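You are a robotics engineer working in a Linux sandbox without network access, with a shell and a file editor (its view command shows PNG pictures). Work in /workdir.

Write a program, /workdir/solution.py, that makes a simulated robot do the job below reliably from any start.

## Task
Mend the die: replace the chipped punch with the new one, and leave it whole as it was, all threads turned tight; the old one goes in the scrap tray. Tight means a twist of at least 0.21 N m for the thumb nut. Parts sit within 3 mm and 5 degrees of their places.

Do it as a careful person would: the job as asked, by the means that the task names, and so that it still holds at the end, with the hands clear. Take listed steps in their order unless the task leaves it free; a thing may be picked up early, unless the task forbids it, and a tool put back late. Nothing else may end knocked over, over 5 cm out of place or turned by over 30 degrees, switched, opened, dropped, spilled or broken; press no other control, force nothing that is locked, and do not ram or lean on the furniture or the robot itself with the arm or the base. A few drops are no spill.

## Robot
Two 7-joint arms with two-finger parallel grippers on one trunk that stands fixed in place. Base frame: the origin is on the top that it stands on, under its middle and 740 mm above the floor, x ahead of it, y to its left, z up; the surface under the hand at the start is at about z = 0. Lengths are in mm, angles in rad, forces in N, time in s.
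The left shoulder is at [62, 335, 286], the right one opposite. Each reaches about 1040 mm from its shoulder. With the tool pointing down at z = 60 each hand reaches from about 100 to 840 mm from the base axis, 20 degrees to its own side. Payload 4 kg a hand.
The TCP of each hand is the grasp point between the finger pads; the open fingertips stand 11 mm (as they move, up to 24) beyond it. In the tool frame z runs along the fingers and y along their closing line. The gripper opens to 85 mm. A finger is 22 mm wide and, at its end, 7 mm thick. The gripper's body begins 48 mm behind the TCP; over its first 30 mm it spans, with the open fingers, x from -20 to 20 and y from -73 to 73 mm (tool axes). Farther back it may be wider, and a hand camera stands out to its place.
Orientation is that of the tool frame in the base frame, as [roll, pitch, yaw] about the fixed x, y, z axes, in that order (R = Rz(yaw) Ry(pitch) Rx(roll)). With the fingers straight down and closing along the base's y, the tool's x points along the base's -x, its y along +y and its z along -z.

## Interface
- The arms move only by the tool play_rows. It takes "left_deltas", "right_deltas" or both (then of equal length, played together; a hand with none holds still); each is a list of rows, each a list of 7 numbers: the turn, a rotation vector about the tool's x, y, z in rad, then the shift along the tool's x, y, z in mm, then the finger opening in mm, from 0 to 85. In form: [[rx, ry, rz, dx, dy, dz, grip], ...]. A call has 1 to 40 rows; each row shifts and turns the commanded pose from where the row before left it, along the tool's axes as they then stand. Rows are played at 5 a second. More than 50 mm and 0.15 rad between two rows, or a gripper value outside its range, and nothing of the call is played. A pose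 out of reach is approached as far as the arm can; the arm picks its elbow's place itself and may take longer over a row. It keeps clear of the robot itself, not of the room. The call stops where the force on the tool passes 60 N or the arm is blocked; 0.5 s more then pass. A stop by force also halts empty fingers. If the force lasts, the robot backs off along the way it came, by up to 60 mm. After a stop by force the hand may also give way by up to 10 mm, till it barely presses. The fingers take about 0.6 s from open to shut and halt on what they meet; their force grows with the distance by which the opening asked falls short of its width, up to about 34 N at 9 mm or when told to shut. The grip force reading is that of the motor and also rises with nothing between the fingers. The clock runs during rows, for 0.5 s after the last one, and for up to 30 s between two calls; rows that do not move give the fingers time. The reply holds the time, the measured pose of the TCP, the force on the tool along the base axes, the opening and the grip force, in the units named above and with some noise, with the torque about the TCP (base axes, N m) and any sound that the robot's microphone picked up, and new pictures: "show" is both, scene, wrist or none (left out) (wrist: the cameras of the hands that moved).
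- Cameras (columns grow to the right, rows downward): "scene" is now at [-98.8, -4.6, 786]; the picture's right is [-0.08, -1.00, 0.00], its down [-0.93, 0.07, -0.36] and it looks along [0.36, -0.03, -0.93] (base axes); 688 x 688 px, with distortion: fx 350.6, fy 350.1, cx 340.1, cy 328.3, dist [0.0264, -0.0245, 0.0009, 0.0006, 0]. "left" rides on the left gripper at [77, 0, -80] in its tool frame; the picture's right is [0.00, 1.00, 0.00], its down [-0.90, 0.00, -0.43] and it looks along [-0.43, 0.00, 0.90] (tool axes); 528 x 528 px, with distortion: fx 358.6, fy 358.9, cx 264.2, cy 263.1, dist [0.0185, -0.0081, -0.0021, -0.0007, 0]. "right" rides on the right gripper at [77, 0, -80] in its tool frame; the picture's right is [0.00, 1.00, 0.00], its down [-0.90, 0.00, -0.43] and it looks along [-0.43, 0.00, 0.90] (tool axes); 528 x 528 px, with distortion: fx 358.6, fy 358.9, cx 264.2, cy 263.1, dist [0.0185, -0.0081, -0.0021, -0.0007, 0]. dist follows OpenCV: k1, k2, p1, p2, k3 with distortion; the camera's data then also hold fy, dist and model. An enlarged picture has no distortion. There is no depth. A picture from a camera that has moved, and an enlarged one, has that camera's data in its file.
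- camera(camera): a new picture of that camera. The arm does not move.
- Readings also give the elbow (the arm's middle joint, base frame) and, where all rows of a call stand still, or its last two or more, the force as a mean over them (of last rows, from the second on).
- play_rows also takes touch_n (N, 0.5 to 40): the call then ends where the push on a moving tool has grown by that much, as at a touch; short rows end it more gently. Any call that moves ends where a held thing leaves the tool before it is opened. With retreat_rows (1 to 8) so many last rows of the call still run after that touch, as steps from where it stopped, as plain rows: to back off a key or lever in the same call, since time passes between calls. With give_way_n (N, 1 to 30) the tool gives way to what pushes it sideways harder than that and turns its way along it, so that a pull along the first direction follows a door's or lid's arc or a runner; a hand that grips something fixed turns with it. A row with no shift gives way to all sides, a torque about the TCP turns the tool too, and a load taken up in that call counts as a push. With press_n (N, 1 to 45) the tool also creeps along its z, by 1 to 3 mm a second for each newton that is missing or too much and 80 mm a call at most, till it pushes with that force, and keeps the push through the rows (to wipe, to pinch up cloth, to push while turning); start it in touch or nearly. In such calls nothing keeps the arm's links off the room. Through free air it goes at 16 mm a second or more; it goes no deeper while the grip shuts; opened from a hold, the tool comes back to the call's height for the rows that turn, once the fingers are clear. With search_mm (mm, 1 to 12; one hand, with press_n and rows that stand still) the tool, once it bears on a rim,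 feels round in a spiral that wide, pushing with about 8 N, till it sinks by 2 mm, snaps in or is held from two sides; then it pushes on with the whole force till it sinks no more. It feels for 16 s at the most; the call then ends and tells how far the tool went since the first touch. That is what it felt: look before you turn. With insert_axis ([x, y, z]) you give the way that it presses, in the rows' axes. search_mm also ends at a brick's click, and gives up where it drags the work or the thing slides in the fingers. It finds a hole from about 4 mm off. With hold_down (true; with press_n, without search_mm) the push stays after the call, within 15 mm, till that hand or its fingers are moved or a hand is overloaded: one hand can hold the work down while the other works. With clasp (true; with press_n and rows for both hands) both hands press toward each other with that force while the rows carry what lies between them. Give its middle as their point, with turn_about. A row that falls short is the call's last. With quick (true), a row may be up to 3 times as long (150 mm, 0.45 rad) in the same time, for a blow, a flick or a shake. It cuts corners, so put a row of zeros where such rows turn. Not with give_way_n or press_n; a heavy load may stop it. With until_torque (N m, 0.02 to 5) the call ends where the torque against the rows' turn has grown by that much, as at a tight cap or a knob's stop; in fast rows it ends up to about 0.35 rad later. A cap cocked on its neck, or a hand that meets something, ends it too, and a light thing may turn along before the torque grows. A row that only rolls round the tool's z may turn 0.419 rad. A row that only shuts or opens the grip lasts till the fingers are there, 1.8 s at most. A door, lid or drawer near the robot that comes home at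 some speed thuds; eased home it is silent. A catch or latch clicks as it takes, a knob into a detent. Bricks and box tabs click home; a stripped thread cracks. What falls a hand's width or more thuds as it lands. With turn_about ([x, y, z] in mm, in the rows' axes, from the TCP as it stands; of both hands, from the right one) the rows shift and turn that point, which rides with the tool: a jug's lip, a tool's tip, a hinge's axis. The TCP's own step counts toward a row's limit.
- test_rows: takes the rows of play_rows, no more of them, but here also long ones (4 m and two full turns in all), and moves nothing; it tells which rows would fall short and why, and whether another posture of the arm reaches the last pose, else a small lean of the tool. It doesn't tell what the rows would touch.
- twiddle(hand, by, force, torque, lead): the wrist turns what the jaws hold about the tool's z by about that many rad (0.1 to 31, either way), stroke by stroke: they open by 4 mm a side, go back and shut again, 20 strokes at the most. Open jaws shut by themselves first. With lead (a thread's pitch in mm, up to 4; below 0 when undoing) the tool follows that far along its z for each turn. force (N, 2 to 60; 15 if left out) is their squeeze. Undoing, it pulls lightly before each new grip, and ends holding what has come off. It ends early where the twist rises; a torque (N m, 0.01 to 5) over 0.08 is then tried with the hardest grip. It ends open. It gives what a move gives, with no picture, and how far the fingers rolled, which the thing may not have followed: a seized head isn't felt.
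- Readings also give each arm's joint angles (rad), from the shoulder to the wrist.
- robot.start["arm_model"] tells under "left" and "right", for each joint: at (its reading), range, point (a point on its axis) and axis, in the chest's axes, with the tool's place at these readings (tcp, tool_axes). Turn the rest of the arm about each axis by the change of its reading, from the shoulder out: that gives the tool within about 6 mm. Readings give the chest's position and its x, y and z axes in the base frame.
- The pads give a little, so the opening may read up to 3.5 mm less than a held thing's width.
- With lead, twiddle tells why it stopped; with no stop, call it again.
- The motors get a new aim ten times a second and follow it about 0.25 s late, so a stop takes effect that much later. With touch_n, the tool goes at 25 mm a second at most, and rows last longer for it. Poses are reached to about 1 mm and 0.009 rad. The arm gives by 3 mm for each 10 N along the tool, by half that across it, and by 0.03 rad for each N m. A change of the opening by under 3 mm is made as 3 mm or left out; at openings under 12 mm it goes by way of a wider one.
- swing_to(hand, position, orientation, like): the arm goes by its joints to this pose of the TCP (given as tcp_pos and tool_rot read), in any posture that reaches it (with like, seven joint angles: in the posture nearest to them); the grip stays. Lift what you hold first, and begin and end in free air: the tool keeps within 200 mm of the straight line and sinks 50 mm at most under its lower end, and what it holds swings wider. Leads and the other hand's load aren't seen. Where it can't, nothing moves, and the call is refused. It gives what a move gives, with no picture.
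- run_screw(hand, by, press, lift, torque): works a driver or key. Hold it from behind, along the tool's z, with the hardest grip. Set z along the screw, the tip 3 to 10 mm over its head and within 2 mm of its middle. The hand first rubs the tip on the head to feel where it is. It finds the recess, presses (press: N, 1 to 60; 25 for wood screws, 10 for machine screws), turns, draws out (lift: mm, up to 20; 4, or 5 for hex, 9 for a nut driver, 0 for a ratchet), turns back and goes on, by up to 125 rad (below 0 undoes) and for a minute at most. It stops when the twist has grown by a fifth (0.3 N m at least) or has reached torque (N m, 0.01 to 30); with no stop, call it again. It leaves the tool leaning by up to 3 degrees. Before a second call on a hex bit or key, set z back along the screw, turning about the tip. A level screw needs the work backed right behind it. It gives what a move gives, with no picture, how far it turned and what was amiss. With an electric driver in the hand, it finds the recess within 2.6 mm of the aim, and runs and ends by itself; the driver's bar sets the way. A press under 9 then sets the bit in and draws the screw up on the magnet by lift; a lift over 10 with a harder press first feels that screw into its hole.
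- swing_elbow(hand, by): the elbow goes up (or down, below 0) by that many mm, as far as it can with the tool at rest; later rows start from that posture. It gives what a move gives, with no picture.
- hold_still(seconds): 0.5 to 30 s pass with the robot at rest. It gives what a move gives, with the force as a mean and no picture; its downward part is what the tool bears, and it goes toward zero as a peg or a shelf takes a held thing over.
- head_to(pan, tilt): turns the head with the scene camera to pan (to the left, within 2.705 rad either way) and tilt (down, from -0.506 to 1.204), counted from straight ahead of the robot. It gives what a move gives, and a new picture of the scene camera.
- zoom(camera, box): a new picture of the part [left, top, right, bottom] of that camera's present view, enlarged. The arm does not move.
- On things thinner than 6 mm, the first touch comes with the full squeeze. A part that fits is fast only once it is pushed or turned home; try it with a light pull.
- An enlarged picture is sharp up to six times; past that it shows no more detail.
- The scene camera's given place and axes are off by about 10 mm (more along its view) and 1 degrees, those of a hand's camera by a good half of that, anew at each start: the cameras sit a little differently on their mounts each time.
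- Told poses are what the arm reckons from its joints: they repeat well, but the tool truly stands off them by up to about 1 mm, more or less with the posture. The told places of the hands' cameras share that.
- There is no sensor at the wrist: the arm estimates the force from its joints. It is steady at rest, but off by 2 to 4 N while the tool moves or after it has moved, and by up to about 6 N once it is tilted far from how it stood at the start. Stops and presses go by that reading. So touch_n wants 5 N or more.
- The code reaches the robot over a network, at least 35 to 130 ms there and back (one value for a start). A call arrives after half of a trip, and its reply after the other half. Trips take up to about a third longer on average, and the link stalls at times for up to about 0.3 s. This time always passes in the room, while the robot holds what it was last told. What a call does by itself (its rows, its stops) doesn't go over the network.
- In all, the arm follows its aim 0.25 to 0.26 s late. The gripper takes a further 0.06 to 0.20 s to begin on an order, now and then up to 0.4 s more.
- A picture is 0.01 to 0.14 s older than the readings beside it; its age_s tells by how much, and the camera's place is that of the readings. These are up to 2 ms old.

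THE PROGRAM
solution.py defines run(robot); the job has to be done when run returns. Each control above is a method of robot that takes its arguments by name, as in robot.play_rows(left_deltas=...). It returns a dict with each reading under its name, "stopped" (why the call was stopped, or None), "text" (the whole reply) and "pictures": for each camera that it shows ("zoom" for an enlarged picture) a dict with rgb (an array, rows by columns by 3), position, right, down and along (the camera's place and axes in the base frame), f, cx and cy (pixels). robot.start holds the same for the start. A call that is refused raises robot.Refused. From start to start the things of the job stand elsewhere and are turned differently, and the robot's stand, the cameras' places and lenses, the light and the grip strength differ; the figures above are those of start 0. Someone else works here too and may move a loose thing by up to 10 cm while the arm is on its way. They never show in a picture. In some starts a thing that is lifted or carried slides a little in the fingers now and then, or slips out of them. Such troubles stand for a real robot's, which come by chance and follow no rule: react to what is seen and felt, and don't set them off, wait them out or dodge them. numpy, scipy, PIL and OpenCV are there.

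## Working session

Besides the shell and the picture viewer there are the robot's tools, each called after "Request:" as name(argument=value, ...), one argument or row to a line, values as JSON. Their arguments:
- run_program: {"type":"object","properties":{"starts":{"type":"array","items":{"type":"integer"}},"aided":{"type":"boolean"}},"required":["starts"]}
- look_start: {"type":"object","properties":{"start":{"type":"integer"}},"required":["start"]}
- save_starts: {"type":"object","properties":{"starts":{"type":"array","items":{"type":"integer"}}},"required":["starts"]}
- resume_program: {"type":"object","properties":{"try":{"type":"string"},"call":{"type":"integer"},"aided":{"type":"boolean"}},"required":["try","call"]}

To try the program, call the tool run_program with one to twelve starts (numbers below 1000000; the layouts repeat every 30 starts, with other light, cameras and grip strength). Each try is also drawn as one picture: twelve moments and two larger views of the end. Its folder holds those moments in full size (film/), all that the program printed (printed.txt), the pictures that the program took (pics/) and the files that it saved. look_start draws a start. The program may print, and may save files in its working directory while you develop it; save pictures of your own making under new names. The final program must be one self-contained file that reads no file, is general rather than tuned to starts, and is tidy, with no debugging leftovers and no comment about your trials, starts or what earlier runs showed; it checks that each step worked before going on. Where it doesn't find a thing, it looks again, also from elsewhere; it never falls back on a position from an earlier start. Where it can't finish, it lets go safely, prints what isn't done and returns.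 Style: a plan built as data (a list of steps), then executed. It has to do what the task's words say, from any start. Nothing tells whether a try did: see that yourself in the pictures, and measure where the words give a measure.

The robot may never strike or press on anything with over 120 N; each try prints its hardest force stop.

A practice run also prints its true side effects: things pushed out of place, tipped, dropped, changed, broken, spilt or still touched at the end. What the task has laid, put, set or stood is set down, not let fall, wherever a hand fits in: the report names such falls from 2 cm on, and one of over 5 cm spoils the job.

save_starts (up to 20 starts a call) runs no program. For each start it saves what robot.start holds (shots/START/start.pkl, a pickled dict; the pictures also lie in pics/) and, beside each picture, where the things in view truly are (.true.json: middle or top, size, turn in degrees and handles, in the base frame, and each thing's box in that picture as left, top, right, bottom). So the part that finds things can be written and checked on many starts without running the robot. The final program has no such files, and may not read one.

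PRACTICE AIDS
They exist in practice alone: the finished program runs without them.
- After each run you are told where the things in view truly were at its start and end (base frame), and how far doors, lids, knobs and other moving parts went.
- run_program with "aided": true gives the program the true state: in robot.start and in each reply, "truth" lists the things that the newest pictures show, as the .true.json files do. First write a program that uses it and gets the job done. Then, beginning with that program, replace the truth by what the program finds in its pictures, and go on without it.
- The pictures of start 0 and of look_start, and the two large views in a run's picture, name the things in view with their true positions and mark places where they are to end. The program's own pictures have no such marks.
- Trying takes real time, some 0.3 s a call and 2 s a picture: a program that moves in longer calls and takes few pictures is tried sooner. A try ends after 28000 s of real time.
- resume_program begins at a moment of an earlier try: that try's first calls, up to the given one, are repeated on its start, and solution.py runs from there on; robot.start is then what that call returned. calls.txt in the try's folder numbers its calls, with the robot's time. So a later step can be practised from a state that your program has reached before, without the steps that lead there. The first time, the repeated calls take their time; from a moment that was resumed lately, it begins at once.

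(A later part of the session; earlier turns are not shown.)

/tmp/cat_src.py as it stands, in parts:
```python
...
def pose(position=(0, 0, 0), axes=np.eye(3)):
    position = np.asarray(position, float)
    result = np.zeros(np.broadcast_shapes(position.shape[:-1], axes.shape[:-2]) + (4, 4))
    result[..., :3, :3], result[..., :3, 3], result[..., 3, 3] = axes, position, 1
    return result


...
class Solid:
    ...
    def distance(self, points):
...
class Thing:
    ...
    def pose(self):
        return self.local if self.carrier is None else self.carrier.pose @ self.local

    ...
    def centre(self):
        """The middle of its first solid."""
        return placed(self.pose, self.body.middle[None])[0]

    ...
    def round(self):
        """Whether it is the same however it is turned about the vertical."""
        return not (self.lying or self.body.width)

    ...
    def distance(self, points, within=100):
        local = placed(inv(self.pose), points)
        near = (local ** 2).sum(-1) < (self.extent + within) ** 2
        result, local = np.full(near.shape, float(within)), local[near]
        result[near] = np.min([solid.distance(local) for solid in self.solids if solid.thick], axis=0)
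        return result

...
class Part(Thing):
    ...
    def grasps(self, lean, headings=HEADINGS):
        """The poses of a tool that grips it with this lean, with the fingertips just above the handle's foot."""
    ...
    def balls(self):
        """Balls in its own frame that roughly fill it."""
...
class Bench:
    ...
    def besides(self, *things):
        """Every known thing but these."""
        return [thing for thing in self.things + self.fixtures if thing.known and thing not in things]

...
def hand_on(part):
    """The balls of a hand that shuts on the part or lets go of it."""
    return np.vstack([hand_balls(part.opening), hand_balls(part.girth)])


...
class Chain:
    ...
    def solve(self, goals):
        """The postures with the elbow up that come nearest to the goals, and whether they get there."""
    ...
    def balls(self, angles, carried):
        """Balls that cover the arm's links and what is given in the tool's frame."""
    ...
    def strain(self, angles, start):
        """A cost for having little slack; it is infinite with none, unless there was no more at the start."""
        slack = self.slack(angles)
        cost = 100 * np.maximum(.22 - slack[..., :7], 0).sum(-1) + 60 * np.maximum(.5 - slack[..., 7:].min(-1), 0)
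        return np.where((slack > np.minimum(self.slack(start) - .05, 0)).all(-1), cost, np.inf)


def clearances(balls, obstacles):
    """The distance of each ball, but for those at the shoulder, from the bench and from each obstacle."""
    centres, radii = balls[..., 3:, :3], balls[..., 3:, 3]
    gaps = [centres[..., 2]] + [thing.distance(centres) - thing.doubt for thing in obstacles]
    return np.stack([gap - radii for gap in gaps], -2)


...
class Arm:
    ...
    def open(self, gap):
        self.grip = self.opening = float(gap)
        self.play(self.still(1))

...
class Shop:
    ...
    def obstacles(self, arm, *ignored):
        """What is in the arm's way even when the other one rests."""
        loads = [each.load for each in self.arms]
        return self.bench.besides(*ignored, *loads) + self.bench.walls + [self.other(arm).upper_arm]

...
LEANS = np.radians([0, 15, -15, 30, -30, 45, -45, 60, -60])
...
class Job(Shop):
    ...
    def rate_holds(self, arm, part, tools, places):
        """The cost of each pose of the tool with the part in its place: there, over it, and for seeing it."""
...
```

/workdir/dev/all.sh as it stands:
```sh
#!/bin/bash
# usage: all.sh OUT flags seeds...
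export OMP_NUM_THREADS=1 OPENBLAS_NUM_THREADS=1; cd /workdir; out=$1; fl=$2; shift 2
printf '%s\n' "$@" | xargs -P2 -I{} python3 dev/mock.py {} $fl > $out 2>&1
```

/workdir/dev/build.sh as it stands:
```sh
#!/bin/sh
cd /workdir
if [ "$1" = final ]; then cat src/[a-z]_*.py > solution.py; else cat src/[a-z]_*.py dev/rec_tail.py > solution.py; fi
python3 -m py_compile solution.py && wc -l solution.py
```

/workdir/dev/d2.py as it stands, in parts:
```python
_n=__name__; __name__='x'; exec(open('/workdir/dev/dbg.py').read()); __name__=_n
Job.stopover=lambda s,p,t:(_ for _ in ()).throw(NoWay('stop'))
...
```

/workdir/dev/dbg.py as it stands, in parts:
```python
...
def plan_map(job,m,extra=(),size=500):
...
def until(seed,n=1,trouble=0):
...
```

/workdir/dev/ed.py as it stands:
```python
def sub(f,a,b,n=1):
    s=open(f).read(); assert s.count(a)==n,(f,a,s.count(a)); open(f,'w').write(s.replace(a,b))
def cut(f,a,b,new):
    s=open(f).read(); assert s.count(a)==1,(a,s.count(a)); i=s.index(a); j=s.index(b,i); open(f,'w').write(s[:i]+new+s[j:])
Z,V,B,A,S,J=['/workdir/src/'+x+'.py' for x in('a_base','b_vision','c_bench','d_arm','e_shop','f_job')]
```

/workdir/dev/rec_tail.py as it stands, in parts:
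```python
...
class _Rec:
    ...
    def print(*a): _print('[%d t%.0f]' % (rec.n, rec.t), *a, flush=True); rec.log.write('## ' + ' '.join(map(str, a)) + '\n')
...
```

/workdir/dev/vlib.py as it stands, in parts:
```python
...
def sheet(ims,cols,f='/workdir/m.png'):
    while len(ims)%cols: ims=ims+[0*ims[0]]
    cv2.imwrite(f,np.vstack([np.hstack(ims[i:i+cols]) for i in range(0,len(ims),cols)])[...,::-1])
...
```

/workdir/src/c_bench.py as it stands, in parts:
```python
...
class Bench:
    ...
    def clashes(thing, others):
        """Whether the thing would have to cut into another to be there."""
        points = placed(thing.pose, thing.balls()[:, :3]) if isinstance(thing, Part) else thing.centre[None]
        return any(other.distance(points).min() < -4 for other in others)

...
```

```bash
cd /workdir && sed -n 1,264p dev/mock.py | cut -c1-260
```

```text
exec(open('/workdir/dev/vlib.py').read())
import copy
LAY=pickle.load(open('/workdir/dev/layouts.pkl','rb'))
PAINT={'die':[((60,70,105),(35,45,80)),((40,50,60),(30,40,50)),((150,150,150),(70,90,80))]+[((110,110,110),(60,65,60))]*2+[((120,120,120),(90,100,90))]*2+[((175,175,175),(90,95,90))]*2,
 'backing plate':[((15,90,170),(10,60,110))],'shank plate':[((25,25,35),(15,45,40)),((150,150,150),(70,80,70))],
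 'first nut':[((170,130,10),(70,80,10))]*2,'second nut':[((170,130,10),(70,80,10))]*2,
 'new punch':[((190,140,10),(70,80,10))]*3,'chipped punch':[((190,15,15),(130,8,8))]+[((30,30,30),(25,25,25))]*2,
 'scrap tray':[None,None,((160,8,18),(120,8,14))]+[((190,12,22),(130,8,14))]*4,'rack':[((230,225,210),(140,140,130)),((170,170,170),(100,100,100))],
 'leaflet':[((190,185,175),(120,120,110)),None]}
class Refused(Exception): pass
class Mock:
    Refused=Refused
    def __init__(s,seed,trouble=0,verbose=False):
        s.rng=r=np.random.default_rng(seed); st=start_of(seed); T=truth_of(seed); L=LAY[seed%30]; s.t=0; s.log=[]; s.calls=Counter(); s.trouble=trouble; s.verbose=verbose
        s.chain={h:Chain(st['arm_model'][h],st['chest position']) for h in('left','right')}
        s.q={h:np.array(st[h+'_joint angles']) for h in s.chain}; s.cmd={h:s.chain[h].forward(s.q[h])[0] for h in s.chain}; s.told=dict(s.cmd)
        s.gap={h:85. for h in s.chain}; s.held={h:None for h in s.chain}; s.tq={h:0 for h in s.chain}; s.terr={h:r.normal(0,.4,3) for h in s.chain}
        s.pic={c:{k:v for k,v in p.items() if k not in('dist','fy')} for c,p in st['pictures'].items()}
        s.mount={h:inv(pose(st[h+'_tcp_pos'],Rotation.from_euler('xyz',st[h+'_tool_rot']).as_matrix()))@camera_pose(s.pic[h]) for h in s.chain}
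        s.cerr={c:pose(r.normal(0,1,3)*np.array([5,5,9])*k,turn(r.normal(0,.01,3)*k)) for c,k in(('scene',1),('left',.55),('right',.55))}
        a=1.2; s.scene=pose((-98,0,786),np.column_stack([[0,-1,0],[-np.sin(a),0,-np.cos(a)],[np.cos(a),0,-np.sin(a)]]))
        s.b=b=Bench([c.points[0]*(1,1,0) for c in s.chain.values()])
        def at(n): t=T[n]; return flat(*t.get('centre',t.get('top'))[:2],np.radians(t['yaw']))
        b.die.pose=at('die base'); b.tray.pose=at('scrap tray'); off=pose((b.die.pose-L['die'])[:3,3])
        b.new_punch.pose=at('punch') if 'punch' in T else flat(200,-400)
        if T.get('punch',{}).get('tilt',0)>10: b.new_punch.pose=flat(-14,156,np.radians(160))@PUNCH_LYING
        b.rack.pose=off@L['rack']; b.leaflet.pose=off@L['leaflet']; b.top=Thing('mat',(Solid(*L['top'][:2],-400,400),),off@L['top'][2])
        b.walls=[Thing('wall',(Solid(600,3000,-500,2000,x=310),),off@w) for w in L['walls']]
        for t in b.things: t.found=True
        for t in b.fixtures: t.doubt=0
        s.h={n:0. for n in b.nuts}; s.wound={n:.3 for n in b.nuts}; s.moved=False; s.slipat=r.integers(150,900) if trouble&6 else -1; s.carry=0
        s.start=dict(st); s.start.update(s.reply())
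    def note(s,m):
        if not s.log or s.log[-1][1][:30]!=m[:30]:
            s.log.append((round(s.t),m))
            if s.verbose: print('   MOCK %.0f %s'%(s.t,m))
    def true(s,h,T=None): return pose(s.terr[h])@(s.told[h] if T is None else T)
    def reply(s,stopped=None,text=''):
        r=dict(t=s.t,stopped=stopped,text=text,pictures={})
        for h in s.chain:
            T=s.told[h]; r[h+'_tcp_pos']=T[:3,3].round(1); r[h+'_tool_rot']=Rotation.from_matrix(T[:3,:3]).as_euler('xyz').round(3)
            r[h+'_finger_gap']=s.gap[h]; r[h+'_joint angles']=s.q[h].round(3); r[h+'_ft_torque']=[0,0,s.tq[h]+s.rng.normal(0,.01)]; r[h+'_contact_force']=[0,0,0]; r[h+'_grip_force']=0
        if 'pictures' in getattr(s,'_keep',{}): pass
        return r if s.t else {k:v for k,v in r.items() if k!='pictures'}
    def ik(s,h,q,T,n=3):
        c=s.chain[h]
        for _ in range(n): q=np.clip(c.toward(q,T)[0],*c.limits.T)
        return q,c.toward(q,T)[1]
    def hits(s,h,q,T):
        b=s.b; hand=hand_balls(s.gap[h]); p=s.held[h]
        links=s.chain[h].balls(q,np.zeros((0,4)))[3:]; B=np.vstack([links,balls_at(s.true(h,T),hand)])
        out=[('bench',(B[:,2]-B[:,3]).min())]+[(t.name,(t.distance(B[:,:3])-B[:,3]).min()) for t in b.things+b.fixtures+b.walls if t is not p]
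        o='left' if h=='right' else 'right'; O=s.chain[o].balls(s.q[o],hand_balls(s.gap[o]))
        out.append(('other arm',(norm(B[:,None,:3]-O[:,:3],axis=-1)-B[:,3:]-O[:,3]).min()))
        return min(out,key=lambda e:e[1])
    def floor(s,p,P):
        b=s.b; D=inv(b.die.pose)@P
        if abs(D[0,3])<80 and abs(D[1,3])<48 and P[2,2]>.9:
            pts=np.array([[-52,0,0],[52,0,0.]]) if p.body.width else np.zeros((1,3))
            e=min(norm((placed(D,pts)-placed(p.seat@spun(k),pts))[:,:2],axis=-1).max() for k in(0,np.pi))
            if p.body.width: return p.seat[2,3] if e<1 or(e<3 and D[2,3]<92) else 93 if e<3 else 115
            if p in b.nuts: return p.seat[2,3] if e<.9 or(e<3 and D[2,3]<114) else 115
            return 40 if e<2.5 or(e<4 and D[2,3]<68) else 70
        Y=inv(b.tray.pose)@P
        low=0 if P[2,2]>.9 else 15 if P[2,2]<-.9 else 2.5 if p.body.flanks else 14.7
        return low+(4 if abs(Y[0,3])<60 and abs(Y[1,3])<45 else 0)
    def threaded(s,p): return p in s.h and p.carrier is s.b.die
    def test_rows(s,**k):
        s.calls['test']+=1; s.t+=.1; (key,rows),=k.items(); h=key[:-7]; T=s.cmd[h]; q=s.q[h]; assert 0<len(rows)<=40
        for i,r in enumerate(rows):
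            n=int(max(norm(r[:3])/.2,norm(r[3:6])/50))+1
            for j in range(1,n+1):
                q,e=s.ik(h,q,T@pose(np.array(r[3:6])*j/n,turn(np.array(r[:3])*j/n)),2)
                if e>.005: return s.reply(text='would fall short: row %d'%i)
            T=T@pose(r[3:6],turn(r[:3]))
        return s.reply(text='every row is in reach')
    def release(s,h,slip=False):
        p=s.held[h]; s.held[h]=None; s.tq[h]=0; b=s.b
        if s.threaded(p): return
        P=p.pose.copy(); z=s.floor(p,P); fall=P[2,3]-z
        if fall>12 and not slip: s.note('FALL %s %.0f'%(p.name,fall))
        yaw=heading(P)-np.pi/2
        if slip and s.trouble&4:
            for _ in range(300):
                post=p.postures[s.rng.choice([0,0,1,2,2])] if p in b.nuts else p.postures[-1]
                k=.2 if p.body.width else 1
                Q=flat(*(P[:2,3]+s.rng.normal(0,40*k+_/3,2)),yaw+s.rng.normal(0,3*k))@post; B=balls_at(Q,p.balls())
                if min((t.distance(B[:,:3])-B[:,3]).min() for t in b.things+b.fixtures+b.walls if t is not p)>1 and b.top.distance(B[:,:3]).max()<0: break
            P=Q; z=0; s.note('lands %s z%.1f at %s'%(p.name,P[2,2],P[:2,3].round()))
        elif p in b.nuts and P[2,2]<.9:
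            c=placed(P,np.array([[0,0,7.5]]))[0]; z=0
            P=flat(*c[:2],yaw)@NUT_OVER if P[2,2]<-.7 else flat(*c[:2],bearing(P[:3,2]))@NUT_ON_RIM
        elif P[2,2]>.997 and not(slip and p.body.flanks) or not p.body.flanks or z>20: P=flat(*P[:2,3],yaw,z)
        else:
            s.note('lies %s'%p.name); P=flat(*P[:2,3],bearing(P[:3,2]) if not slip else s.rng.uniform(0,6),4*(z>3))@pose((22,0,0))@PUNCH_LYING
        p.carrier=None; p.local=P
        if z>20:
            p.hand_over(b.die)
            if abs(z-p.seat[2,3])<.1: p.local=pose(p.seat[:3,3]+np.r_[s.rng.normal(0,.3,2),0]*(p not in s.h),spun(np.pi*(abs(wrapped(heading(p.local)-np.pi/2))>1.5 and p.body.width>0))[:3,:3])
            else: s.note('MISPLACED %s'%p.name)
            if p in s.h: s.h[p]=THREAD; s.wound[p]=0
        elif z>3 and z<7: p.hand_over(b.tray)
    def fingers(s,h,g):
        p=s.held[h]
        if p and g>p.girth: s.release(h)
        elif p: return
        if g<s.gap[h]:
            for p in s.b.things[4:]:
                c=placed(inv(s.true(h))@p.pose,p.handle.middle[None])[0]
                if abs(c[0])<14 and abs(c[1])<(s.gap[h]-p.girth)/2+.5 and 2<c[2]<fingertip(p.girth)+2 and g<p.girth:
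                    s.held[h]=p; s.gap[h]=p.girth
                    if abs(c[1])>1.5 or abs(c[0])>2 and p.carrier is s.b.die and s.told[h][2,2]<-.99: s.note('OFFGRIP %s %s'%(p.name,c))
                    if not s.threaded(p):
                        me=s; 
                        class C: known=True; pose=property(lambda _:me.true(h))
                        p.hand_over(C()); p.local=pose((0,-c[1],0))@p.local
                    return
        s.gap[h]=g
    def play_rows(s,touch_n=None,until_torque=None,**k):
        s.calls['play']+=1; (key,rows),=k.items(); h=key[:-7]; b=s.b; stopped=None; s.t+=.6
        if not 0<len(rows)<=40: raise Refused('rows')
        for r in rows:
            if norm(r[3:6])>50 or norm(r[:3])>(.419 if norm(r[:2])==0 and norm(r[3:6])==0 else .15 if norm(r[:2])>0 else .21): raise AssertionError('long row %s'%r)
        for r in rows:
            r=np.array(r,float); s.t+=max(.2,norm(r[3:6])/25*bool(touch_n))
            if abs(r[6]-s.gap[h])>1 and not(s.held[h] and r[6]<s.gap[h]): s.t+=.6; s.fingers(h,r[6])
            if not r[:6].any(): continue
            n=int(norm(r[3:6])/.7)+1 if touch_n else 1; T0=s.cmd[h]
            for j in range(1,n+1):
                T=T0@pose(r[3:6]*j/n,turn(r[:3]*j/n)); p=s.held[h]
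                q,e=s.ik(h,s.q[h],T,2 if n>1 else 3)
                if e>.005: s.note('SHORT %s %.3f'%(h,e)); stopped='blocked'; break
                if p and s.threaded(p):
                    if s.h[p]>=THREAD-1e-6 and abs(r[2])<1e-2 and T[2,3]>s.told[h][2,3]+.2:
                        me=s
                        class C: known=True; pose=property(lambda _:me.true(h))
                        p.hand_over(C())
                    elif touch_n and T[2,3]>s.told[h][2,3]: stopped='touch'; break
                    else:
                        a=r[2]/n
                        if s.h[p]<=0 and(a>0 or s.wound[p]>0): s.wound[p]=np.clip(s.wound[p]+3*a,0,.45+.1*(s.b.die.pose[0,3]%2)); s.tq[h]=s.wound[p]*(a>0)
                        else: s.h[p]=np.clip(s.h[p]-a*LEAD,0,THREAD)
                        p.local=pose((*p.seat[:2,3],98+s.h[p]))
                        if until_torque and s.tq[h]>until_torque: stopped='torque'
                elif p:
                    P=s.true(h,T)@p.local; z=s.floor(p,P)
                    if P[2,3]<z-.3 and P[2,3]<p.pose[2,3]-1e-3:
                        if not touch_n: s.note('RAM %s %.0f %.0f'%(p.name,P[2,3],z))
                        elif z>p.seat[2,3]+1 and z>20: s.note('blocked %s'%p.name)
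                        stopped='touch'; break
                    stopped=s.carrying(h,p,P,not touch_n)
                if j==n or touch_n:
                    name,d=s.hits(h,q,T)
                    if d<-.3 and touch_n and d<s.hits(h,s.q[h],s.told[h])[1]: s.note('touch %s'%name); stopped='touch'; break
                    if d<-1: s.note('HIT %s %s %.0f'%(h,name,d))
                s.q[h],s.told[h],s.cmd[h]=q,T,T
                if stopped: break
            if stopped: s.cmd[h]=s.told[h]; break
            s.mover(h)
        return s.reply(stopped)
    def swing_to(s,hand,position,orientation,like):
        s.calls['swing']+=1; h=hand; b=s.b; G=pose(position,Rotation.from_euler('xyz',orientation).as_matrix())
        q1,e=s.ik(h,np.array(like)+s.rng.normal(0,.03)*np.array([1,0,1,0,0,0,0]),G,6)
        if e>.003: raise Refused('no posture')
        q0=s.q[h]; n=int(np.abs(q1-q0).max()/.04)+1; s.t+=.5+np.abs(q1-q0).max()/.33
        for j in range(1,n+1):
            q=q0+(q1-q0)*j/n; T=s.chain[h].forward(q)[0]; p=s.held[h]; stopped=None
            if p: stopped=s.carrying(h,p,s.true(h,T)@p.local,j%3==0)
            name,d=s.hits(h,q,T)
            if d<-1: s.note('HIT %s %s %.0f'%(h,name,d))
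            s.q[h],s.told[h],s.cmd[h]=q,T,T
            if stopped: return s.reply(stopped)
            s.mover(h)
        return s.reply()
    def carrying(s,h,p,P,free):
        b=s.b; z=s.floor(p,P); B=balls_at(P,p.balls())
        if z<20 or P[2,3]>118:
            for t in b.things+b.fixtures+b.walls:
                if t is not p and (t.distance(B[:,:3])-B[:,3]).min()<-3: s.note('LOADHIT %s %s'%(p.name,t.name))
        if p.pose[2,3]>125 and free:
            s.carry+=1
            if s.carry*8>=s.slipat>0 and z<20: s.slipat=s.carry*8+s.rng.integers(150,700) if s.trouble&4 else -1; s.note('slip out %s'%p.name); s.release(h,True); s.gap[h]=0; return 'the held thing left'
            elif s.trouble&2 and s.rng.random()<.03: s.note('slide %s'%p.name); c=pose(placed(inv(s.true(h)),p.centre[None])[0]); p.local=nudge(c,np.array([s.rng.normal(0,1.5),0,abs(s.rng.normal(0,1.5)),0,s.rng.normal(0,.04),0]))@p.local
    def mover(s,h):
        b=s.b
        if s.trouble&1 and not s.moved:
            t=[b.new_punch,b.tray,b.die][int(s.b.top.pose[0,3])%3]
            if norm((s.told[h][:3,3]-t.centre)[:2])<150 and 180<s.told[h][2,3]<300:
                s.moved=True; P=t.pose
                for _ in range(200):
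                    t.pose=flat(*s.rng.uniform(-70,70,2))@P@spun(s.rng.normal(0,.2))
                    pts=placed(t.pose,grid(*(np.linspace(-.5,.5,5)*k for k in(t.body.length,t.breadth)),[10]))
                    if b.top.distance(pts).max()<-5 and min(o.distance(pts).min() for o in b.besides(*b.group(t),b.old_punch))>25: break
                else: t.pose=P
                s.note('moved %s %s'%(t.name,(t.pose-P)[:2,3]))
    def head_to(s,pan,tilt):
        s.t+=2; r=s.reply(); r['pictures']={'scene':s.picture('scene',None)}; return r
    def zoom(s,camera,box):
        s.calls['zoom']+=1; s.t+=.15; r=s.reply(); r['pictures']={'zoom':s.picture(camera,box)}; return r
    def picture(s,c,box):
        p=s.pic[c]; N=len(p['rgb']); told=s.scene if c=='scene' else s.told[c]@s.mount[c]
        C=(told if c=='scene' else s.true(c)@s.mount[c])@s.cerr[c]
        out=dict(position=told[:3,3],right=told[:3,0],down=told[:3,1],along=told[:3,2],f=p['f'],cx=p['cx'],cy=p['cy'],rgb=p['rgb'])
        if box is None: return out
        assert 0<=box[0]<box[2]<=N and 0<=box[1]<box[3]<=N,box
        k=N/(box[2]-box[0]); f=p['f']*k; cx=(p['cx']+.5-box[0])*k-.5; cy=(p['cy']+.5-box[1])*k-.5
        u,v=np.meshgrid((np.arange(N,dtype=np.float32)-cx)/f,(np.arange(N,dtype=np.float32)-cy)/f)
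        D=(np.dstack([u,v,np.ones_like(u)])@C[:3,:3].T).astype(np.float32); E=C[:3,3]; b=s.b
        Z=np.where(D[...,2]<-1e-3,-E[2]/np.minimum(D[...,2],-1e-3),1e5).astype(np.float32)
        F=inv(b.top.pose); d=D@F[:2,:3].T.astype(np.float32); e=placed(F,E[None])[0]
        d=np.maximum(np.abs(e[0]+Z*d[...,0])-b.top.body.length/2,np.abs(e[1]+Z*d[...,1])-b.top.body.width/2)
        im=np.array([(25,130,95),(200,200,195),(10,50,12)],np.uint8)[(d>0)*1+(d>20)]
        for w in b.walls:
            n=w.pose[:3,0]; t=((w.pose[:3,3]-E)@n+10)/np.maximum(D@n.astype(np.float32),1e-6); m=t<Z; Z[m]=t[m]; im[m]=(170,168,160)
        Ci=inv(C)
        def window(P):
            L=placed(Ci,P)
            if L[:,2].max()<5: return None
            if L[:,2].min()<5: return slice(0,N),slice(0,N)
            px=L[:,:2]/L[:,2:]*f+[cx,cy]; lo=np.clip(px.min(0)-1,0,N).astype(int); hi=np.clip(px.max(0)+2,0,N).astype(int)
            return None if (hi<=lo).any() else(slice(lo[1],hi[1]),slice(lo[0],hi[0]))
        for t in b.things+b.fixtures:
            P=t.pose; Pi=inv(P)
            for i,so in enumerate(t.solids):
                col=PAINT[t.name][i] if t.name in PAINT else((60,60,75),(50,50,65)) if t.name!='column' else((170,170,170),(150,150,150))
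                if col is None: continue
                if t.lying and t.body.colour=='gold': col=(col[0],(130,105,12))
                half=np.array([so.length,so.width or so.length,so.top-so.bottom])/2; mid=np.array([so.x,so.y,(so.top+so.bottom)/2])
                W=window(placed(P,mid+grid(*[[-1,1]]*3)*half))
                if W is None: continue
                o=(placed(Pi,E[None])[0]-mid).astype(np.float32); dd=D[W]@Pi[:3,:3].T.astype(np.float32)+1e-9; dx,dy,dz=dd[...,0],dd[...,1],dd[...,2]
                za,zb=(-half[2]-o[2])/dz,(half[2]-o[2])/dz; z0,z1=np.minimum(za,zb),np.maximum(za,zb)
                if so.width:
                    xa,xb,ya,yb=(-half[0]-o[0])/dx,(half[0]-o[0])/dx,(-half[1]-o[1])/dy,(half[1]-o[1])/dy
                    t0=np.maximum(np.minimum(xa,xb),np.minimum(ya,yb)); t1=np.minimum(np.maximum(xa,xb),np.maximum(ya,yb))
                else:
                    A=dx*dx+dy*dy; B=(o[0]*dx+o[1]*dy)/A; Q=B*B-(o[0]**2+o[1]**2-half[0]**2)/A; R=np.sqrt(np.maximum(Q,0)); t0,t1=-B-R,np.where(Q>0,-B+R,-1e9)
                tt=np.maximum(t0,z0); m=(tt<np.minimum(t1,z1))&(tt>1)&(tt<Z[W]); x,y=o[0]+tt*dx,o[1]+tt*dy
                top=m&(z0>=t0)&((dz<0)|(t in b.nuts))&((np.abs(x)<half[0]-so.bevel)&(np.abs(y)<half[1]-so.bevel) if so.width else np.hypot(x,y)<half[0]-so.bevel)
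                Z[W][m]=tt[m]; im[W][m]=col[1]; im[W][top]=col[0]
                for hx,hd in so.holes: im[W][top&(np.hypot(x-hx,y)<hd/2)]=(60,60,55) if t.name=='shank plate' else(25,25,20)
        for h in s.chain:
            for x in np.vstack([s.chain[h].balls(s.q[h],np.zeros((0,4)))*[1,1,1,.85],balls_at(s.true(h),hand_balls(s.gap[h]))*[1,1,1,.95]]):
                L=placed(Ci,x[None,:3])[0]
                if L[2]>x[3]+5:
                    W=window(x[:3]+grid(*[[-1,1]]*3)*x[3]*.8) if L[2]>1.5*x[3]+6 else None
                    if W is None: continue
                    dd=D[W]; A=(dd*dd).sum(-1); B=dd@(x[:3]-E).astype(np.float32)/A; Q=B*B-(L@L-x[3]**2)/A; tt=B-np.sqrt(np.maximum(Q,0)); m=(Q>0)&(tt<Z[W]); Z[W][m]=tt[m]; im[W][m]=(12,12,12) if x[3]<35 else(180,180,180)
        out.update(f=f,cx=cx,cy=cy,rgb=im); s.last=im; return out
    def verdict(s):
        b=s.b; bad=[p.name for p in b.plates+[b.new_punch] if p.carrier is not b.die or norm((p.local-p.seat)[:3,3])>2 or(p.body.width and p.local[0,0]<0)]
        bad+=[n.name for n in b.nuts if n.carrier is not b.die or s.h[n]>0 or s.wound[n]<.21]+['old']*(b.old_punch.carrier is not b.tray)
        return bad
if __name__=='__main__':
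    import io,contextlib,traceback
    verbose='-v' in sys.argv; tr=int(next((a[2:] for a in sys.argv if a.startswith('-t')),0))
    for seed in [int(a) for a in sys.argv[1:] if a[0]!='-']:
        m=Mock(seed,tr,verbose); t0=time.time(); buf=io.StringIO()
        try:
            with contextlib.redirect_stdout(sys.stdout if verbose else buf): run(m)
        except Exception: print(traceback.format_exc()[-1500:])
        mis=[l.strip() for l in buf.getvalue().splitlines() if l.startswith('  ')]
        print(seed,'BAD' if m.verdict() else 'ok',m.verdict()[:2],'t %.0f real %.0f'%(m.t,time.time()-t0),dict(m.calls),[x for x in m.log if x[1][:4] not in('slip','slid','bloc')][:12],list(Counter(mis).items())[:9],flush=True)
        if verbose: sheet([m.last],1)
```

```bash
cd /workdir && cat dev/dbg.py dev/q2.py | cut -c1-240
```

```text
"""exec'd or run: dbg.py SEED[:N] ... -> stops at the Nth mishap, draws"""
_n=__name__; __name__='x'; exec(open('/workdir/dev/mock.py').read()); __name__=_n
import traceback
class Stop(BaseException): pass
def plan_map(job,m,extra=(),size=500):
    b=job.bench; k=size/1300; im=np.full((size,size,3),255,np.uint8)
    P=lambda p:tuple(np.int32([(650-p[1])*k,(850-p[0])*k]).tolist())
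    for c in FLOOR_PLAN[b.free][::3]: cv2.circle(im,P(c),1,(200,240,200),-1)
    for t,col in[(t,(0,0,0)) for t in b.besides()+b.walls+[b.top]]:
        for s in t.solids:
            pts=np.array([[-1,-1,0],[1,-1,0],[1,1,0],[-1,1,0]])*[s.length/2,s.width/2,0] if s.width else circle(9)*s.length/2
            cv2.polylines(im,[np.array([P(p) for p in placed(t.pose,pts+[s.x,s.y,min(s.top,50) if t is b.top else s.top])])],True,col)
    for a in job.arms:
        for x in a.balls(): cv2.circle(im,P(x),int(x[3]*k),(255,0,0) if a.name=='left' else(0,0,255))
    for T in extra: cv2.line(im,P(T[:3,3]),P(T[:3,3]+77*T[:3,0]),(255,0,255),2); cv2.circle(im,P(T[:3,3]),3,(255,0,255),-1)
    return im
def until(seed,n=1,trouble=0):
    m=Mock(seed,trouble); box={'views':[],'n':0}; G=globals()
    I=Job.__init__; V_=Shop.view
    def init(s,r): I(s,r); box['job']=s
    def view(s,*a): v=V_(s,*a); box['views']=box['views'][-3:]+[(v,{t:t.pose.copy() for t in s.bench.besides()})]; return v
    def pr(*a):
        if a[0].startswith('  '):
            box['n']+=1
            if box['n']>=n: box['exc']=sys.exc_info(); raise Stop
        else: box['step']=a[0]
    T_=Arm.travel
    def travel(s,g,o,e):
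        try: return T_(s,g,o,e)
        except NoWay: box['noway']=(s,g,o,m.t); raise
    Arm.travel=travel; Job.__init__=init; Shop.view=view; G['print']=pr
    try: run(m)
    except Stop: pass
    finally: Arm.travel=T_; Job.__init__=I; Shop.view=V_; del G['print']
    fr={}; tb=box['exc'][2] if 'exc' in box else None
    while tb: fr[tb.tb_frame.f_code.co_name]=tb.tb_frame.f_locals; tb=tb.tb_next
    print(seed,'t%.0f'%m.t,box['step'],'|',box.get('exc',[0,0])[1],'|','>'.join(fr),m.log)
    return m,box['job'],fr,box
def why(arm,goals,obs,ends=None,n=2):
    c=arm.chain; start=arm.pose; car=arm.carried(); least=arm.leeway(car,obs); names=['bench']+[t.name for t in obs]
    print(' ',arm.name,'q',arm.angles,'at',start[:3,3],'ngoals',len(goals),'load',arm.load and arm.load.name)
    for goal in goals[:n]:
        print('  goal',goal[:3,3],'lean %.2f'%np.arccos(-goal[2,2].clip(-1,1)),'q',c.solve(goal)[0]); out_=[]
        for level in sorted({max(l,min(start[2,3],goal[2,3])) for l in LEVELS}):
            out,over=(raised(e,max(level-e[2,3],0)) for e in(start,goal)); up,down=line(start,out,20),np.concatenate([[over],line(over,goal,20)])
            rise,fall=c.trail(arm.angles,up),c.trail(c.solve(over)[0],down)
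            if len(rise)<len(up) or len(fall)<len(down): out_.append('%d short'%level); continue
            hops=c.hops(rise[-1],fall[0],0); r=[]
            for nm,P in(('rise',rise),('swing',np.vstack(np.linspace(hops[:-1],hops[1:],16,axis=1))),('fall',fall)):
                g=clearances(c.balls(P,car),obs).min(-1)-least
                if np.isinf(c.strain(P,arm.angles)).any(): r.append(nm+':strain')
                if g.min()<=0: r.append('%s:%s%.0f'%(nm,names[g.min(0).argmin()],g.min()))
            out_.append('%d %s'%(level,','.join(r) or 'OK'))
        print('    ',' | '.join(out_))
if __name__=='__main__':
    ims=[]; tr=int(next((a[2:] for a in sys.argv if a.startswith('-t')),0))
    for a in sys.argv[1:]:
        if a[0]=='-': continue
        m,job,fr,box=until(*(list(map(int,a.split(':')))+[1])[:2],tr)
        T=box.get('noway')
        ims.append(plan_map(job,m,T[1][:6] if T else []))
        if T and m.t-T[3]<1: why(*T[:3])
        t=fr.get('locate',{}).get('thing') or fr.get('check_hold',{}).get('part') or job.bench.die
        for v,poses in box['views'][-2:]*('-p' in sys.argv):
            t.pose=poses.get(t,t.pose); g=job.bench.group(t)
            ims.append(cv2.putText(cv2.resize(draw(v,g,job.bench.besides(*g)),(500,500)),'%s %.2f'%(a,agreement(v,g,job.bench.besides(*g))),(5,20),0,.6,(255,255,0),2))
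    sheet(ims,3,os.environ.get('OUT','/workdir/m.png'))
exec(open('/workdir/dev/rdbg.py').read())
m,job,rb,fr=state('023_start196',361)
b=job.bench; p=b.old_punch
for t in b.besides(): print(t.name,t.pose[:3,3],'z',t.pose[:3,2],'doubt',t.doubt,'carrier',getattr(t.carrier,'name',None))
for arm in job.arms:
    obs=job.obstacles(arm,p); names=['bench']+[t.name for t in obs]
    for lean in m.LEANS:
        g=p.grasps(lean); q,ok=arm.chain.solve(g); out=[]
        c=job.rate_holds(arm,p,g,np.broadcast_to(p.pose,g.shape))
        for i in range(len(g)):
            if not ok[i]: out.append('-'); continue
            gaps=m.clearances(arm.chain.balls(q[i],m.hand_on(p)),obs).min(-1)
            out.append('S' if np.isinf(arm.chain.strain(q[i],arm.angles)) else ','.join('%s%.0f'%(names[k][:6],gaps[k]) for k in np.flatnonzero(gaps<0)) if gaps.min()<0 else 'ok%.0f'%c[i])
        print(arm.name,round(np.degrees(lean)),' | '.join(out))
im=m.plan_map(job,None)[...,::-1]
R=rb.R
z=[cv2.resize(cv2.imread(R[n][2]['pictures']['zoom']['file']),(im.shape[0],)*2) for n in range(353,362) if R[n][0]=='zoom']
cv2.imwrite('m.png',np.hstack([im,z[-1]]))
```

```bash
cd /workdir && cat > dev/q4.py <<'EOF'
"""q4.py SEED:N -tK : why no hold in the mock"""
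import sys
A=sys.argv[1:]; _m=__name__; __name__='x'; exec(open('/workdir/dev/dbg.py').read()); __name__=_m
tr=int(next((a[2:] for a in A if a.startswith('-t')),0)); seed,n=map(int,A[0].split(':'))
m,job,fr,box=until(seed,n,tr); b=job.bench
p=(fr.get('carry') or fr.get('bring'))['part']
print(p.name,p.pose[:3,3],'z',p.pose[:3,2],'true',m.b[p.name].pose[:3,3],m.b[p.name].pose[:3,2])
print('near',[(t.name,t.distance(p.centre[None])[0].round()) for t in b.besides(p) if t.distance(p.centre[None])[0]<90])
for arm in job.arms:
    obs=job.obstacles(arm,p); names=['bench']+[t.name for t in obs]
    for lean in LEANS:
        g=p.grasps(lean); q,ok=arm.chain.solve(g); out=[]
        c=job.rate_holds(arm,p,g,np.broadcast_to(p.pose,g.shape))
        for i in range(len(g)):
            if not ok[i]: out.append('-'); continue
            gaps=clearances(arm.chain.balls(q[i],hand_on(p)),obs).min(-1)
            out.append('S' if np.isinf(arm.chain.strain(q[i],arm.angles)) else ','.join('%s%.0f'%(names[k][:6],gaps[k]) for k in np.flatnonzero(gaps<0)) if gaps.min()<0 else 'ok%.0f'%c[i])
        print(arm.name,round(np.degrees(lean)),' | '.join(out) if len(out)<4 else dict(Counter(re.sub(r'-?\d+','',o) for o in out)))
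sheet([plan_map(job,m,[],600)],1,'/workdir/m%d.png'%seed)
EOF
export OMP_NUM_THREADS=1 OPENBLAS_NUM_THREADS=1; (python dev/q4.py 9:2 -t3 > /tmp/a9.txt 2>&1 &  python dev/q4.py 17:3 -t3 > /tmp/a17.txt 2>&1; wait); cut -c1-200 /tmp/a9.txt /tmp/a17.txt
```

```text
9 t694 screw the first nut on tight | no hold brings the first nut there | perform>put_on>bring>carry>make_room [(28, 'moved die [-39.26  31.25]'), (388, 'slip out second nut'), (421, 'slide shank pla
first nut [ 338.74 -220.01    0.  ] z [-0. -0.  1.] true [ 339.63 -220.01    0.  ] [0. 0. 1.]
near [('die', np.float64(69.0)), ('leaflet', np.float64(57.0)), ('second nut', np.float64(-5.0))]
left 0 {'second': 21, 'S': 2, 'second,shank ': 1}
left 15 {'second': 22, 'S': 2}
left -15 {'leafle,second': 6, 'second': 13, 'S': 1, 'second,shank ': 1, 'die,second,shank ,backin': 2, 'second,shank ,backin': 1}
left 30 {'-': 6, 'S': 6, 'second': 5, 'leafle,second': 4, 'die,second,shank ,backin': 2, 'second,shank ': 1}
left -30 {'S': 6, 'die,second,shank ,backin': 3, 'second': 3, '-': 6, 'leafle,second': 6}
left 45 {'-': 9, 'leafle,second': 3, 'leafle,second,wall': 1, 'S': 6, 'die,second,shank ,backin,pole': 1, 'die,second,shank ,backin': 1, 'die,second,shank ,backin,column': 2, 'second,column': 1}
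left -45 {'S': 6, 'die,second,shank ,backin,new pu,pole': 1, 'die,second,shank ,backin,new pu': 1, 'die,second,shank ,backin,column': 2, 'second,column': 1, '-': 9, 'leafle,second': 3, 'leafle,second,
left 60 {'-': 10, 'S': 7, 'leafle,second': 1, 'leafle,second,wall': 2, 'die,second,shank ,backin,new pu,pole': 2, 'die,second,shank ,backin,pole,column': 1, 'die,second,backin,column': 1}
left -60 {'S': 7, 'bench,die,second,shank ,backin,new pu,pole': 2, 'bench,die,second,shank ,backin,pole,column': 1, 'bench,die,second,backin,column': 1, '-': 10, 'bench,leafle,second': 1, 'bench,leafl
right 0 {'S': 24}
right 15 {'S': 15, 'second': 9}
right -15 {'leafle,second': 6, 'second': 6, 'S': 12}
right 30 {'S': 14, 'second': 8, 'leafle,second': 2}
right -30 {'leafle,second': 8, 'second': 6, 'S': 10}
right 45 {'second': 5, 'S': 12, 'leafle,second': 4, 'die,leafle,second,shank ,backin': 1, '-': 2}
right -45 {'leafle,second': 9, 'die,leafle,second,shank ,backin': 1, 'die,second,shank ,backin': 1, 'S': 6, '-': 2, 'second': 3, 'rack,second': 2}
right 60 {'S': 12, 'rack,second': 2, 'second': 1, 'leafle,second': 5, 'die,leafle,second': 1, 'die,second,shank ,backin,new pu,pole': 1, '-': 2}
right -60 {'bench,leafle,second': 10, 'bench,die,leafle,second': 1, 'bench,die,leafle,second,backin': 1, 'bench,die,second,shank ,backin,new pu,pole': 1, 'S': 4, '-': 2, 'bench,second': 2, 'bench,rack
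17 t714 screw the first nut on tight | no hold brings the first nut there | perform>put_on>bring>carry>make_room [(405, 'slip out second nut'), (563, 'slide chipped punch'), (566, 'moved scrap tray [5
first nut [ 260.48 -159.36    0.  ] z [-0. -0.  1.] true [ 260.38 -159.98    0.  ] [0. 0. 1.]
near [('die', np.float64(59.0)), ('leaflet', np.float64(86.0)), ('second nut', np.float64(-5.0))]
left 0 {'second': 19, 'S': 2, 'second,shank ': 2, 'die,second,shank ': 1}
left 15 {'second': 20, 'S': 4}
left -15 {'second': 15, 'S': 2, 'second,shank ,backin': 2, 'die,second,shank ,backin,new pu': 1, 'die,second,shank ,backin': 2, 'leafle,second': 2}
left 30 {'second,shank ,backin': 4, 'S': 8, 'second': 9, 'die,second,shank ,backin': 1, 'die,second,shank ,backin,column': 1, 'second,shank ,backin,column': 1}
left -30 {'S': 6, 'die,second,shank ,backin': 1, 'die,second,shank ,backin,new pu': 2, 'die,second,shank ,backin,column': 2, 'second': 8, 'second,shank ,backin': 2, 'leafle,second': 3}
left 45 {'-': 4, 'leafle,second': 2, 'second': 3, 'leafle,second,wall': 1, 'S': 9, 'die,second,shank ,backin,new pu,pole': 1, 'die,second,shank ,backin,new pu': 1, 'die,second,shank ,backin,column': 3
left -45 {'S': 9, 'die,second,shank ,backin,new pu,pole': 1, 'die,second,shank ,backin,new pu': 1, 'die,second,shank ,backin,column': 3, '-': 4, 'leafle,second': 3, 'second': 2, 'leafle,second,wall': 
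left 60 {'-': 8, 'leafle,second': 2, 'leafle,second,wall': 3, 'S': 6, 'die,second,shank ,backin,new pu,pole': 3, 'die,second,shank ,backin,pole,column': 1, 'die,second,shank ,backin,column': 1}
left -60 {'S': 6, 'bench,die,second,shank ,backin,new pu,pole': 3, 'bench,die,second,shank ,backin,pole,column': 1, 'bench,die,second,shank ,backin,column': 1, '-': 8, 'bench,leafle,second': 2, 'bench
right 0 {'S': 24}
right 15 {'S': 16, 'second': 8}
right -15 {'second': 9, 'S': 13, 'leafle,second': 2}
right 30 {'S': 13, 'second': 10, '-': 1}
right -30 {'leafle,second': 6, 'second': 8, 'S': 9, '-': 1}
right 45 {'S': 12, 'second': 6, 'leafle,second': 2, '-': 4}
right -45 {'leafle,second': 8, 'second': 7, 'die,second,shank ,backin,pole': 1, 'S': 4, '-': 4}
right 60 {'S': 16, 'second': 3, 'leafle,second': 3, '-': 2}
right -60 {'bench,leafle,second': 9, 'bench,leafle,second,mast': 1, 'bench,die,second,shank ,backin,mast,pole': 1, 'bench,die,second,shank ,backin,new pu,pole': 1, 'S': 5, '-': 2, 'bench,second': 5}
```

```bash
cd /workdir && cat > /tmp/e.py <<'EOF'
exec(open('/workdir/dev/ed.py').read())
sub(B,"other.distance(points).min() < -4","other.distance(points).min() < -2")
EOF
python /tmp/e.py; export OMP_NUM_THREADS=1 OPENBLAS_NUM_THREADS=1; (python dev/q4.py 14:2 -t3 > /tmp/a9.txt 2>&1 &  python dev/q4.py 14:3 -t3 > /tmp/a17.txt 2>&1; wait); cut -c1-330 /tmp/a9.txt | head -4; cut -c1-200 /tmp/a17.txt
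```

```text
14 t623 lift off the backing plate | room had to be made for the backing plate | perform>take_off>bring>carry [(76, 'moved new punch [69.38 58.73]'), (523, 'slide shank plate'), (558, 'slide backing plate'), (565, 'slip out backing plate'), (610, 'slide second nut')]
backing plate [ 192.53 -129.84   -0.  ] z [-0. -0.  1.] true [ 192.91 -130.83    4.  ] [0. 0. 1.]
near [('scrap tray', np.float64(1.0)), ('second nut', np.float64(45.0))]
left 0 scrap -8 | scrap -8
14 t628 lift off the backing plate | no hold brings the backing plate there | perform>take_off>bring>carry>make_room [(76, 'moved new punch [69.38 58.73]'), (523, 'slide shank plate'), (558, 'slide ba
backing plate [ 192.53 -129.84   -0.  ] z [-0. -0.  1.] true [ 192.91 -130.83    4.  ] [0. 0. 1.]
near [('scrap tray', np.float64(1.0)), ('second nut', np.float64(45.0))]
left 0 scrap -8 | scrap -8
left 15 S | S
left -15 S | scrap -8
left 30 S | S
left -30 S | scrap -8
left 45 S | S
left -45 S | scrap -8
left 60 - | S
left -60 S | -
right 0 S | S
right 15 S | scrap -8
right -15 scrap -8 | S
right 30 S | S
right -30 scrap -8 | S
right 45 S | S
right -45 scrap -16 | S
right 60 S | S
right -60 bench-23,scrap -21,shank -4 | S
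```

View /workdir/m14.png

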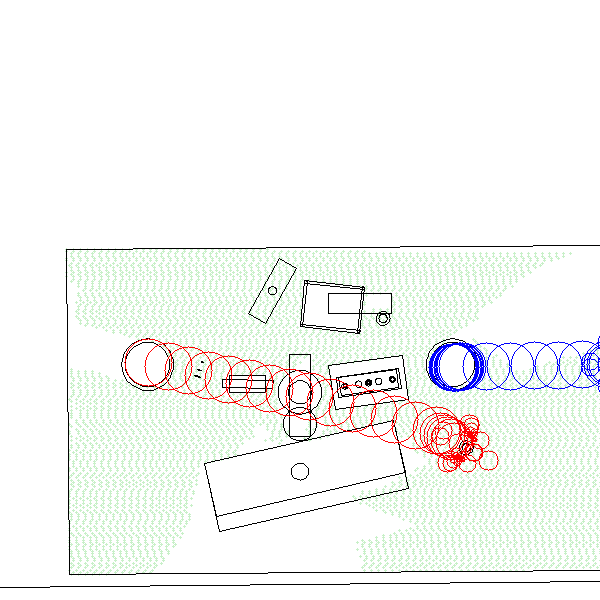

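```bash
cd /workdir && (dev/all.sh /tmp/m3.txt -t3 5 17 9 0 21 4 23 1 13 7; dev/all.sh /tmp/m4.txt -t4 0 1 2 3 5 8 11 12; cut -c1-20 /tmp/m3.txt /tmp/m4.txt)
```

```text
Still running in the background as job /tmp/bash_jobs.1000/44deb40ffe19 (pid 12937).
```

```bash
cd /workdir; cut -c1-520 /tmp/m3.txt /tmp/m4.txt
```

```text
5 BAD ['shank plate', 'backing plate'] t 2228 real 628 {'zoom': 487, 'swing': 591, 'test': 273, 'play': 328} [(33, 'moved die [29.86 15.75]'), (516, 'MISPLACED chipped punch')] [('the right arm was stopped: the held thing left', 1), ('the chipped punch is nowhere to be seen', 11)]
17 BAD ['new punch', 'first nut'] t 2896 real 660 {'zoom': 430, 'swing': 763, 'test': 277, 'play': 368} [(500, 'moved scrap tray [27.38  9.31]')] [('the left arm was stopped: the held thing left', 1), ('the second nut is nowhere to be seen', 11)]
9 BAD ['new punch', 'first nut'] t 2031 real 422 {'zoom': 392, 'swing': 493, 'test': 242, 'play': 309} [(28, 'moved die [-39.26  31.25]')] [('the left arm was stopped: the held thing left', 1), ('the second nut is nowhere to be seen', 11)]
21 ok [] t 1296 real 87 {'zoom': 145, 'swing': 103, 'test': 67, 'play': 441} [(32, 'moved die [53.54  9.05]')] [('the left arm was stopped: the held thing left', 1)]
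0 BAD ['shank plate', 'new punch'] t 2094 real 490 {'zoom': 411, 'swing': 495, 'test': 257, 'play': 300} [(72, 'moved scrap tray [-26.76 -32.22]')] [('the right arm was stopped: the held thing left', 1), ('the shank plate is nowhere to be seen', 11)]cut: /tmp/m4.txt: No such file or directory
```

```bash
cd /workdir && kill -- -$(cat /tmp/bash_jobs.1000/44deb40ffe19/pid); cat > dev/q5.py <<'EOF'
"""q5.py SEED:N -tK : where a dropped part truly is"""
import sys
A=sys.argv[1:]; _m=__name__; __name__='x'; exec(open('/workdir/dev/dbg.py').read()); __name__=_m
tr=int(next((a[2:] for a in A if a.startswith('-t')),0)); seed,n=map(int,A[0].split(':'))
m,job,fr,box=until(seed,n,tr); b=m.b
p=b[[x for x in m.log if x[1].startswith('slip')][-1][1][9:]]
print(p.name,p.pose[:3,3],'z',p.pose[:3,2],'near',[(t.name,t.distance(p.centre[None])[0].round()) for t in b.besides(p) if t.distance(p.centre[None])[0]<60],'top',b.top.distance(p.centre[None]))
job.bench=b; sheet([plan_map(job,m,[p.pose],500)],1,'/workdir/m%d.png'%seed)
EOF
export OMP_NUM_THREADS=1 OPENBLAS_NUM_THREADS=1; printf '%s\n' 9:1 17:1 0:1 5:1 | xargs -P2 -I{} sh -c 'python dev/q5.py {} -t3 2>&1 | tail -1'
```

```text
second nut [ 241.62 -233.56    0.  ] z [0. 0. 1.] near [('die', np.float64(0.0))] top [-252.99]
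second nut [ 219.68 -206.36    0.  ] z [0. 0. 1.] near [('die', np.float64(1.0)), ('first nut', np.float64(47.0))] top [-258.39]
shank plate [303.44 108.15   0.  ] z [0. 0. 1.] near [('die', np.float64(58.0)), ('first nut', np.float64(-1.0))] top [-321.14]
chipped punch [179.71 184.46  70.  ] z [0. 0. 1.] near [('die', np.float64(43.0))] top [-221.25]
```

```bash
cd /workdir && sed -i 's/if slip and s.trouble&4:/if slip:/' dev/mock.py && sed -i 's/python3 dev\/mock.py/timeout 330 python3 dev\/mock.py/' dev/all.sh && (dev/all.sh /tmp/m4.txt -t4 0 1 2 3 5 8 11 12; cut -c1-700 /tmp/m4.txt)
```

```text
1 ok [] t 1231 real 88 {'zoom': 145, 'swing': 80, 'test': 62, 'play': 447} [(635, 'lands backing plate z1.0 at [  31. -104.]')] [('the left arm was stopped: the held thing left', 1)]
0 ok [] t 1292 real 93 {'zoom': 144, 'swing': 104, 'test': 67, 'play': 440} [(428, 'lands shank plate z1.0 at [321. 162.]'), (660, 'lands backing plate z1.0 at [263. -53.]')] [('the right arm was stopped: the held thing left', 2)]
3 ok [] t 1203 real 95 {'zoom': 144, 'swing': 85, 'test': 70, 'play': 421} [(218, 'lands first nut z1.0 at [ 340. -160.]'), (955, 'lands second nut z1.0 at [ 292. -192.]')] [('the left arm was stopped: the held thing left', 2)]
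2 BAD ['second nut'] t 1397 real 135 {'zoom': 177, 'swing': 121, 'test': 66, 'play': 591} [(1175, 'lands second nut z-1.0 at [ 211. -155.]'), (1223, 'touch bench'), (1314, 'lands second nut z-1.0 at [ 91. -56.]')] [('the left arm was stopped: the held thing left', 1), ('the second nut has moved', 1), ('the right arm was stopped: the held thing left', 1), ('no hold brings the second nut there', 9)]
5 BAD ['shank plate', 'backing plate'] t 892 real 89 {'zoom': 115, 'swing': 107, 'test': 59, 'play': 268} [(554, 'lands chipped punch z0.1 at [80. 51.]'), (676, 'touch mast')] [('the right arm was stopped: the held thing left', 1), ('room had to be made for the chipped punch', 1), ('the left hand met something', 10)]
8 ok [] t 1258 real 84 {'zoom': 139, 'play': 427, 'swing': 100, 'test': 64} [] []
11 ok [] t 1283 real 79 {'zoom': 140, 'swing': 104, 'test': 64, 'play': 442} [] []
12 ok [] t 1255 real 86 {'zoom': 147, 'swing': 87, 'test': 70, 'play': 443} [(434, 'lands shank plate z1.0 at [ 542. -288.]'), (553, 'lands chipped punch z0.1 at [ 417. -423.]'), (590, 'lies chipped punch')] [('the right arm was stopped: the held thing left', 2)]
```

```bash
cd /workdir && rm -rf old/src_v9 && cp -r src old/src_v9 && dev/build.sh && pgrep -fa mock.py; df -h /workdir | tail -1
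```

```text
1985 solution.py
/dev/vda        252G  7.5G   74G  10% /
```

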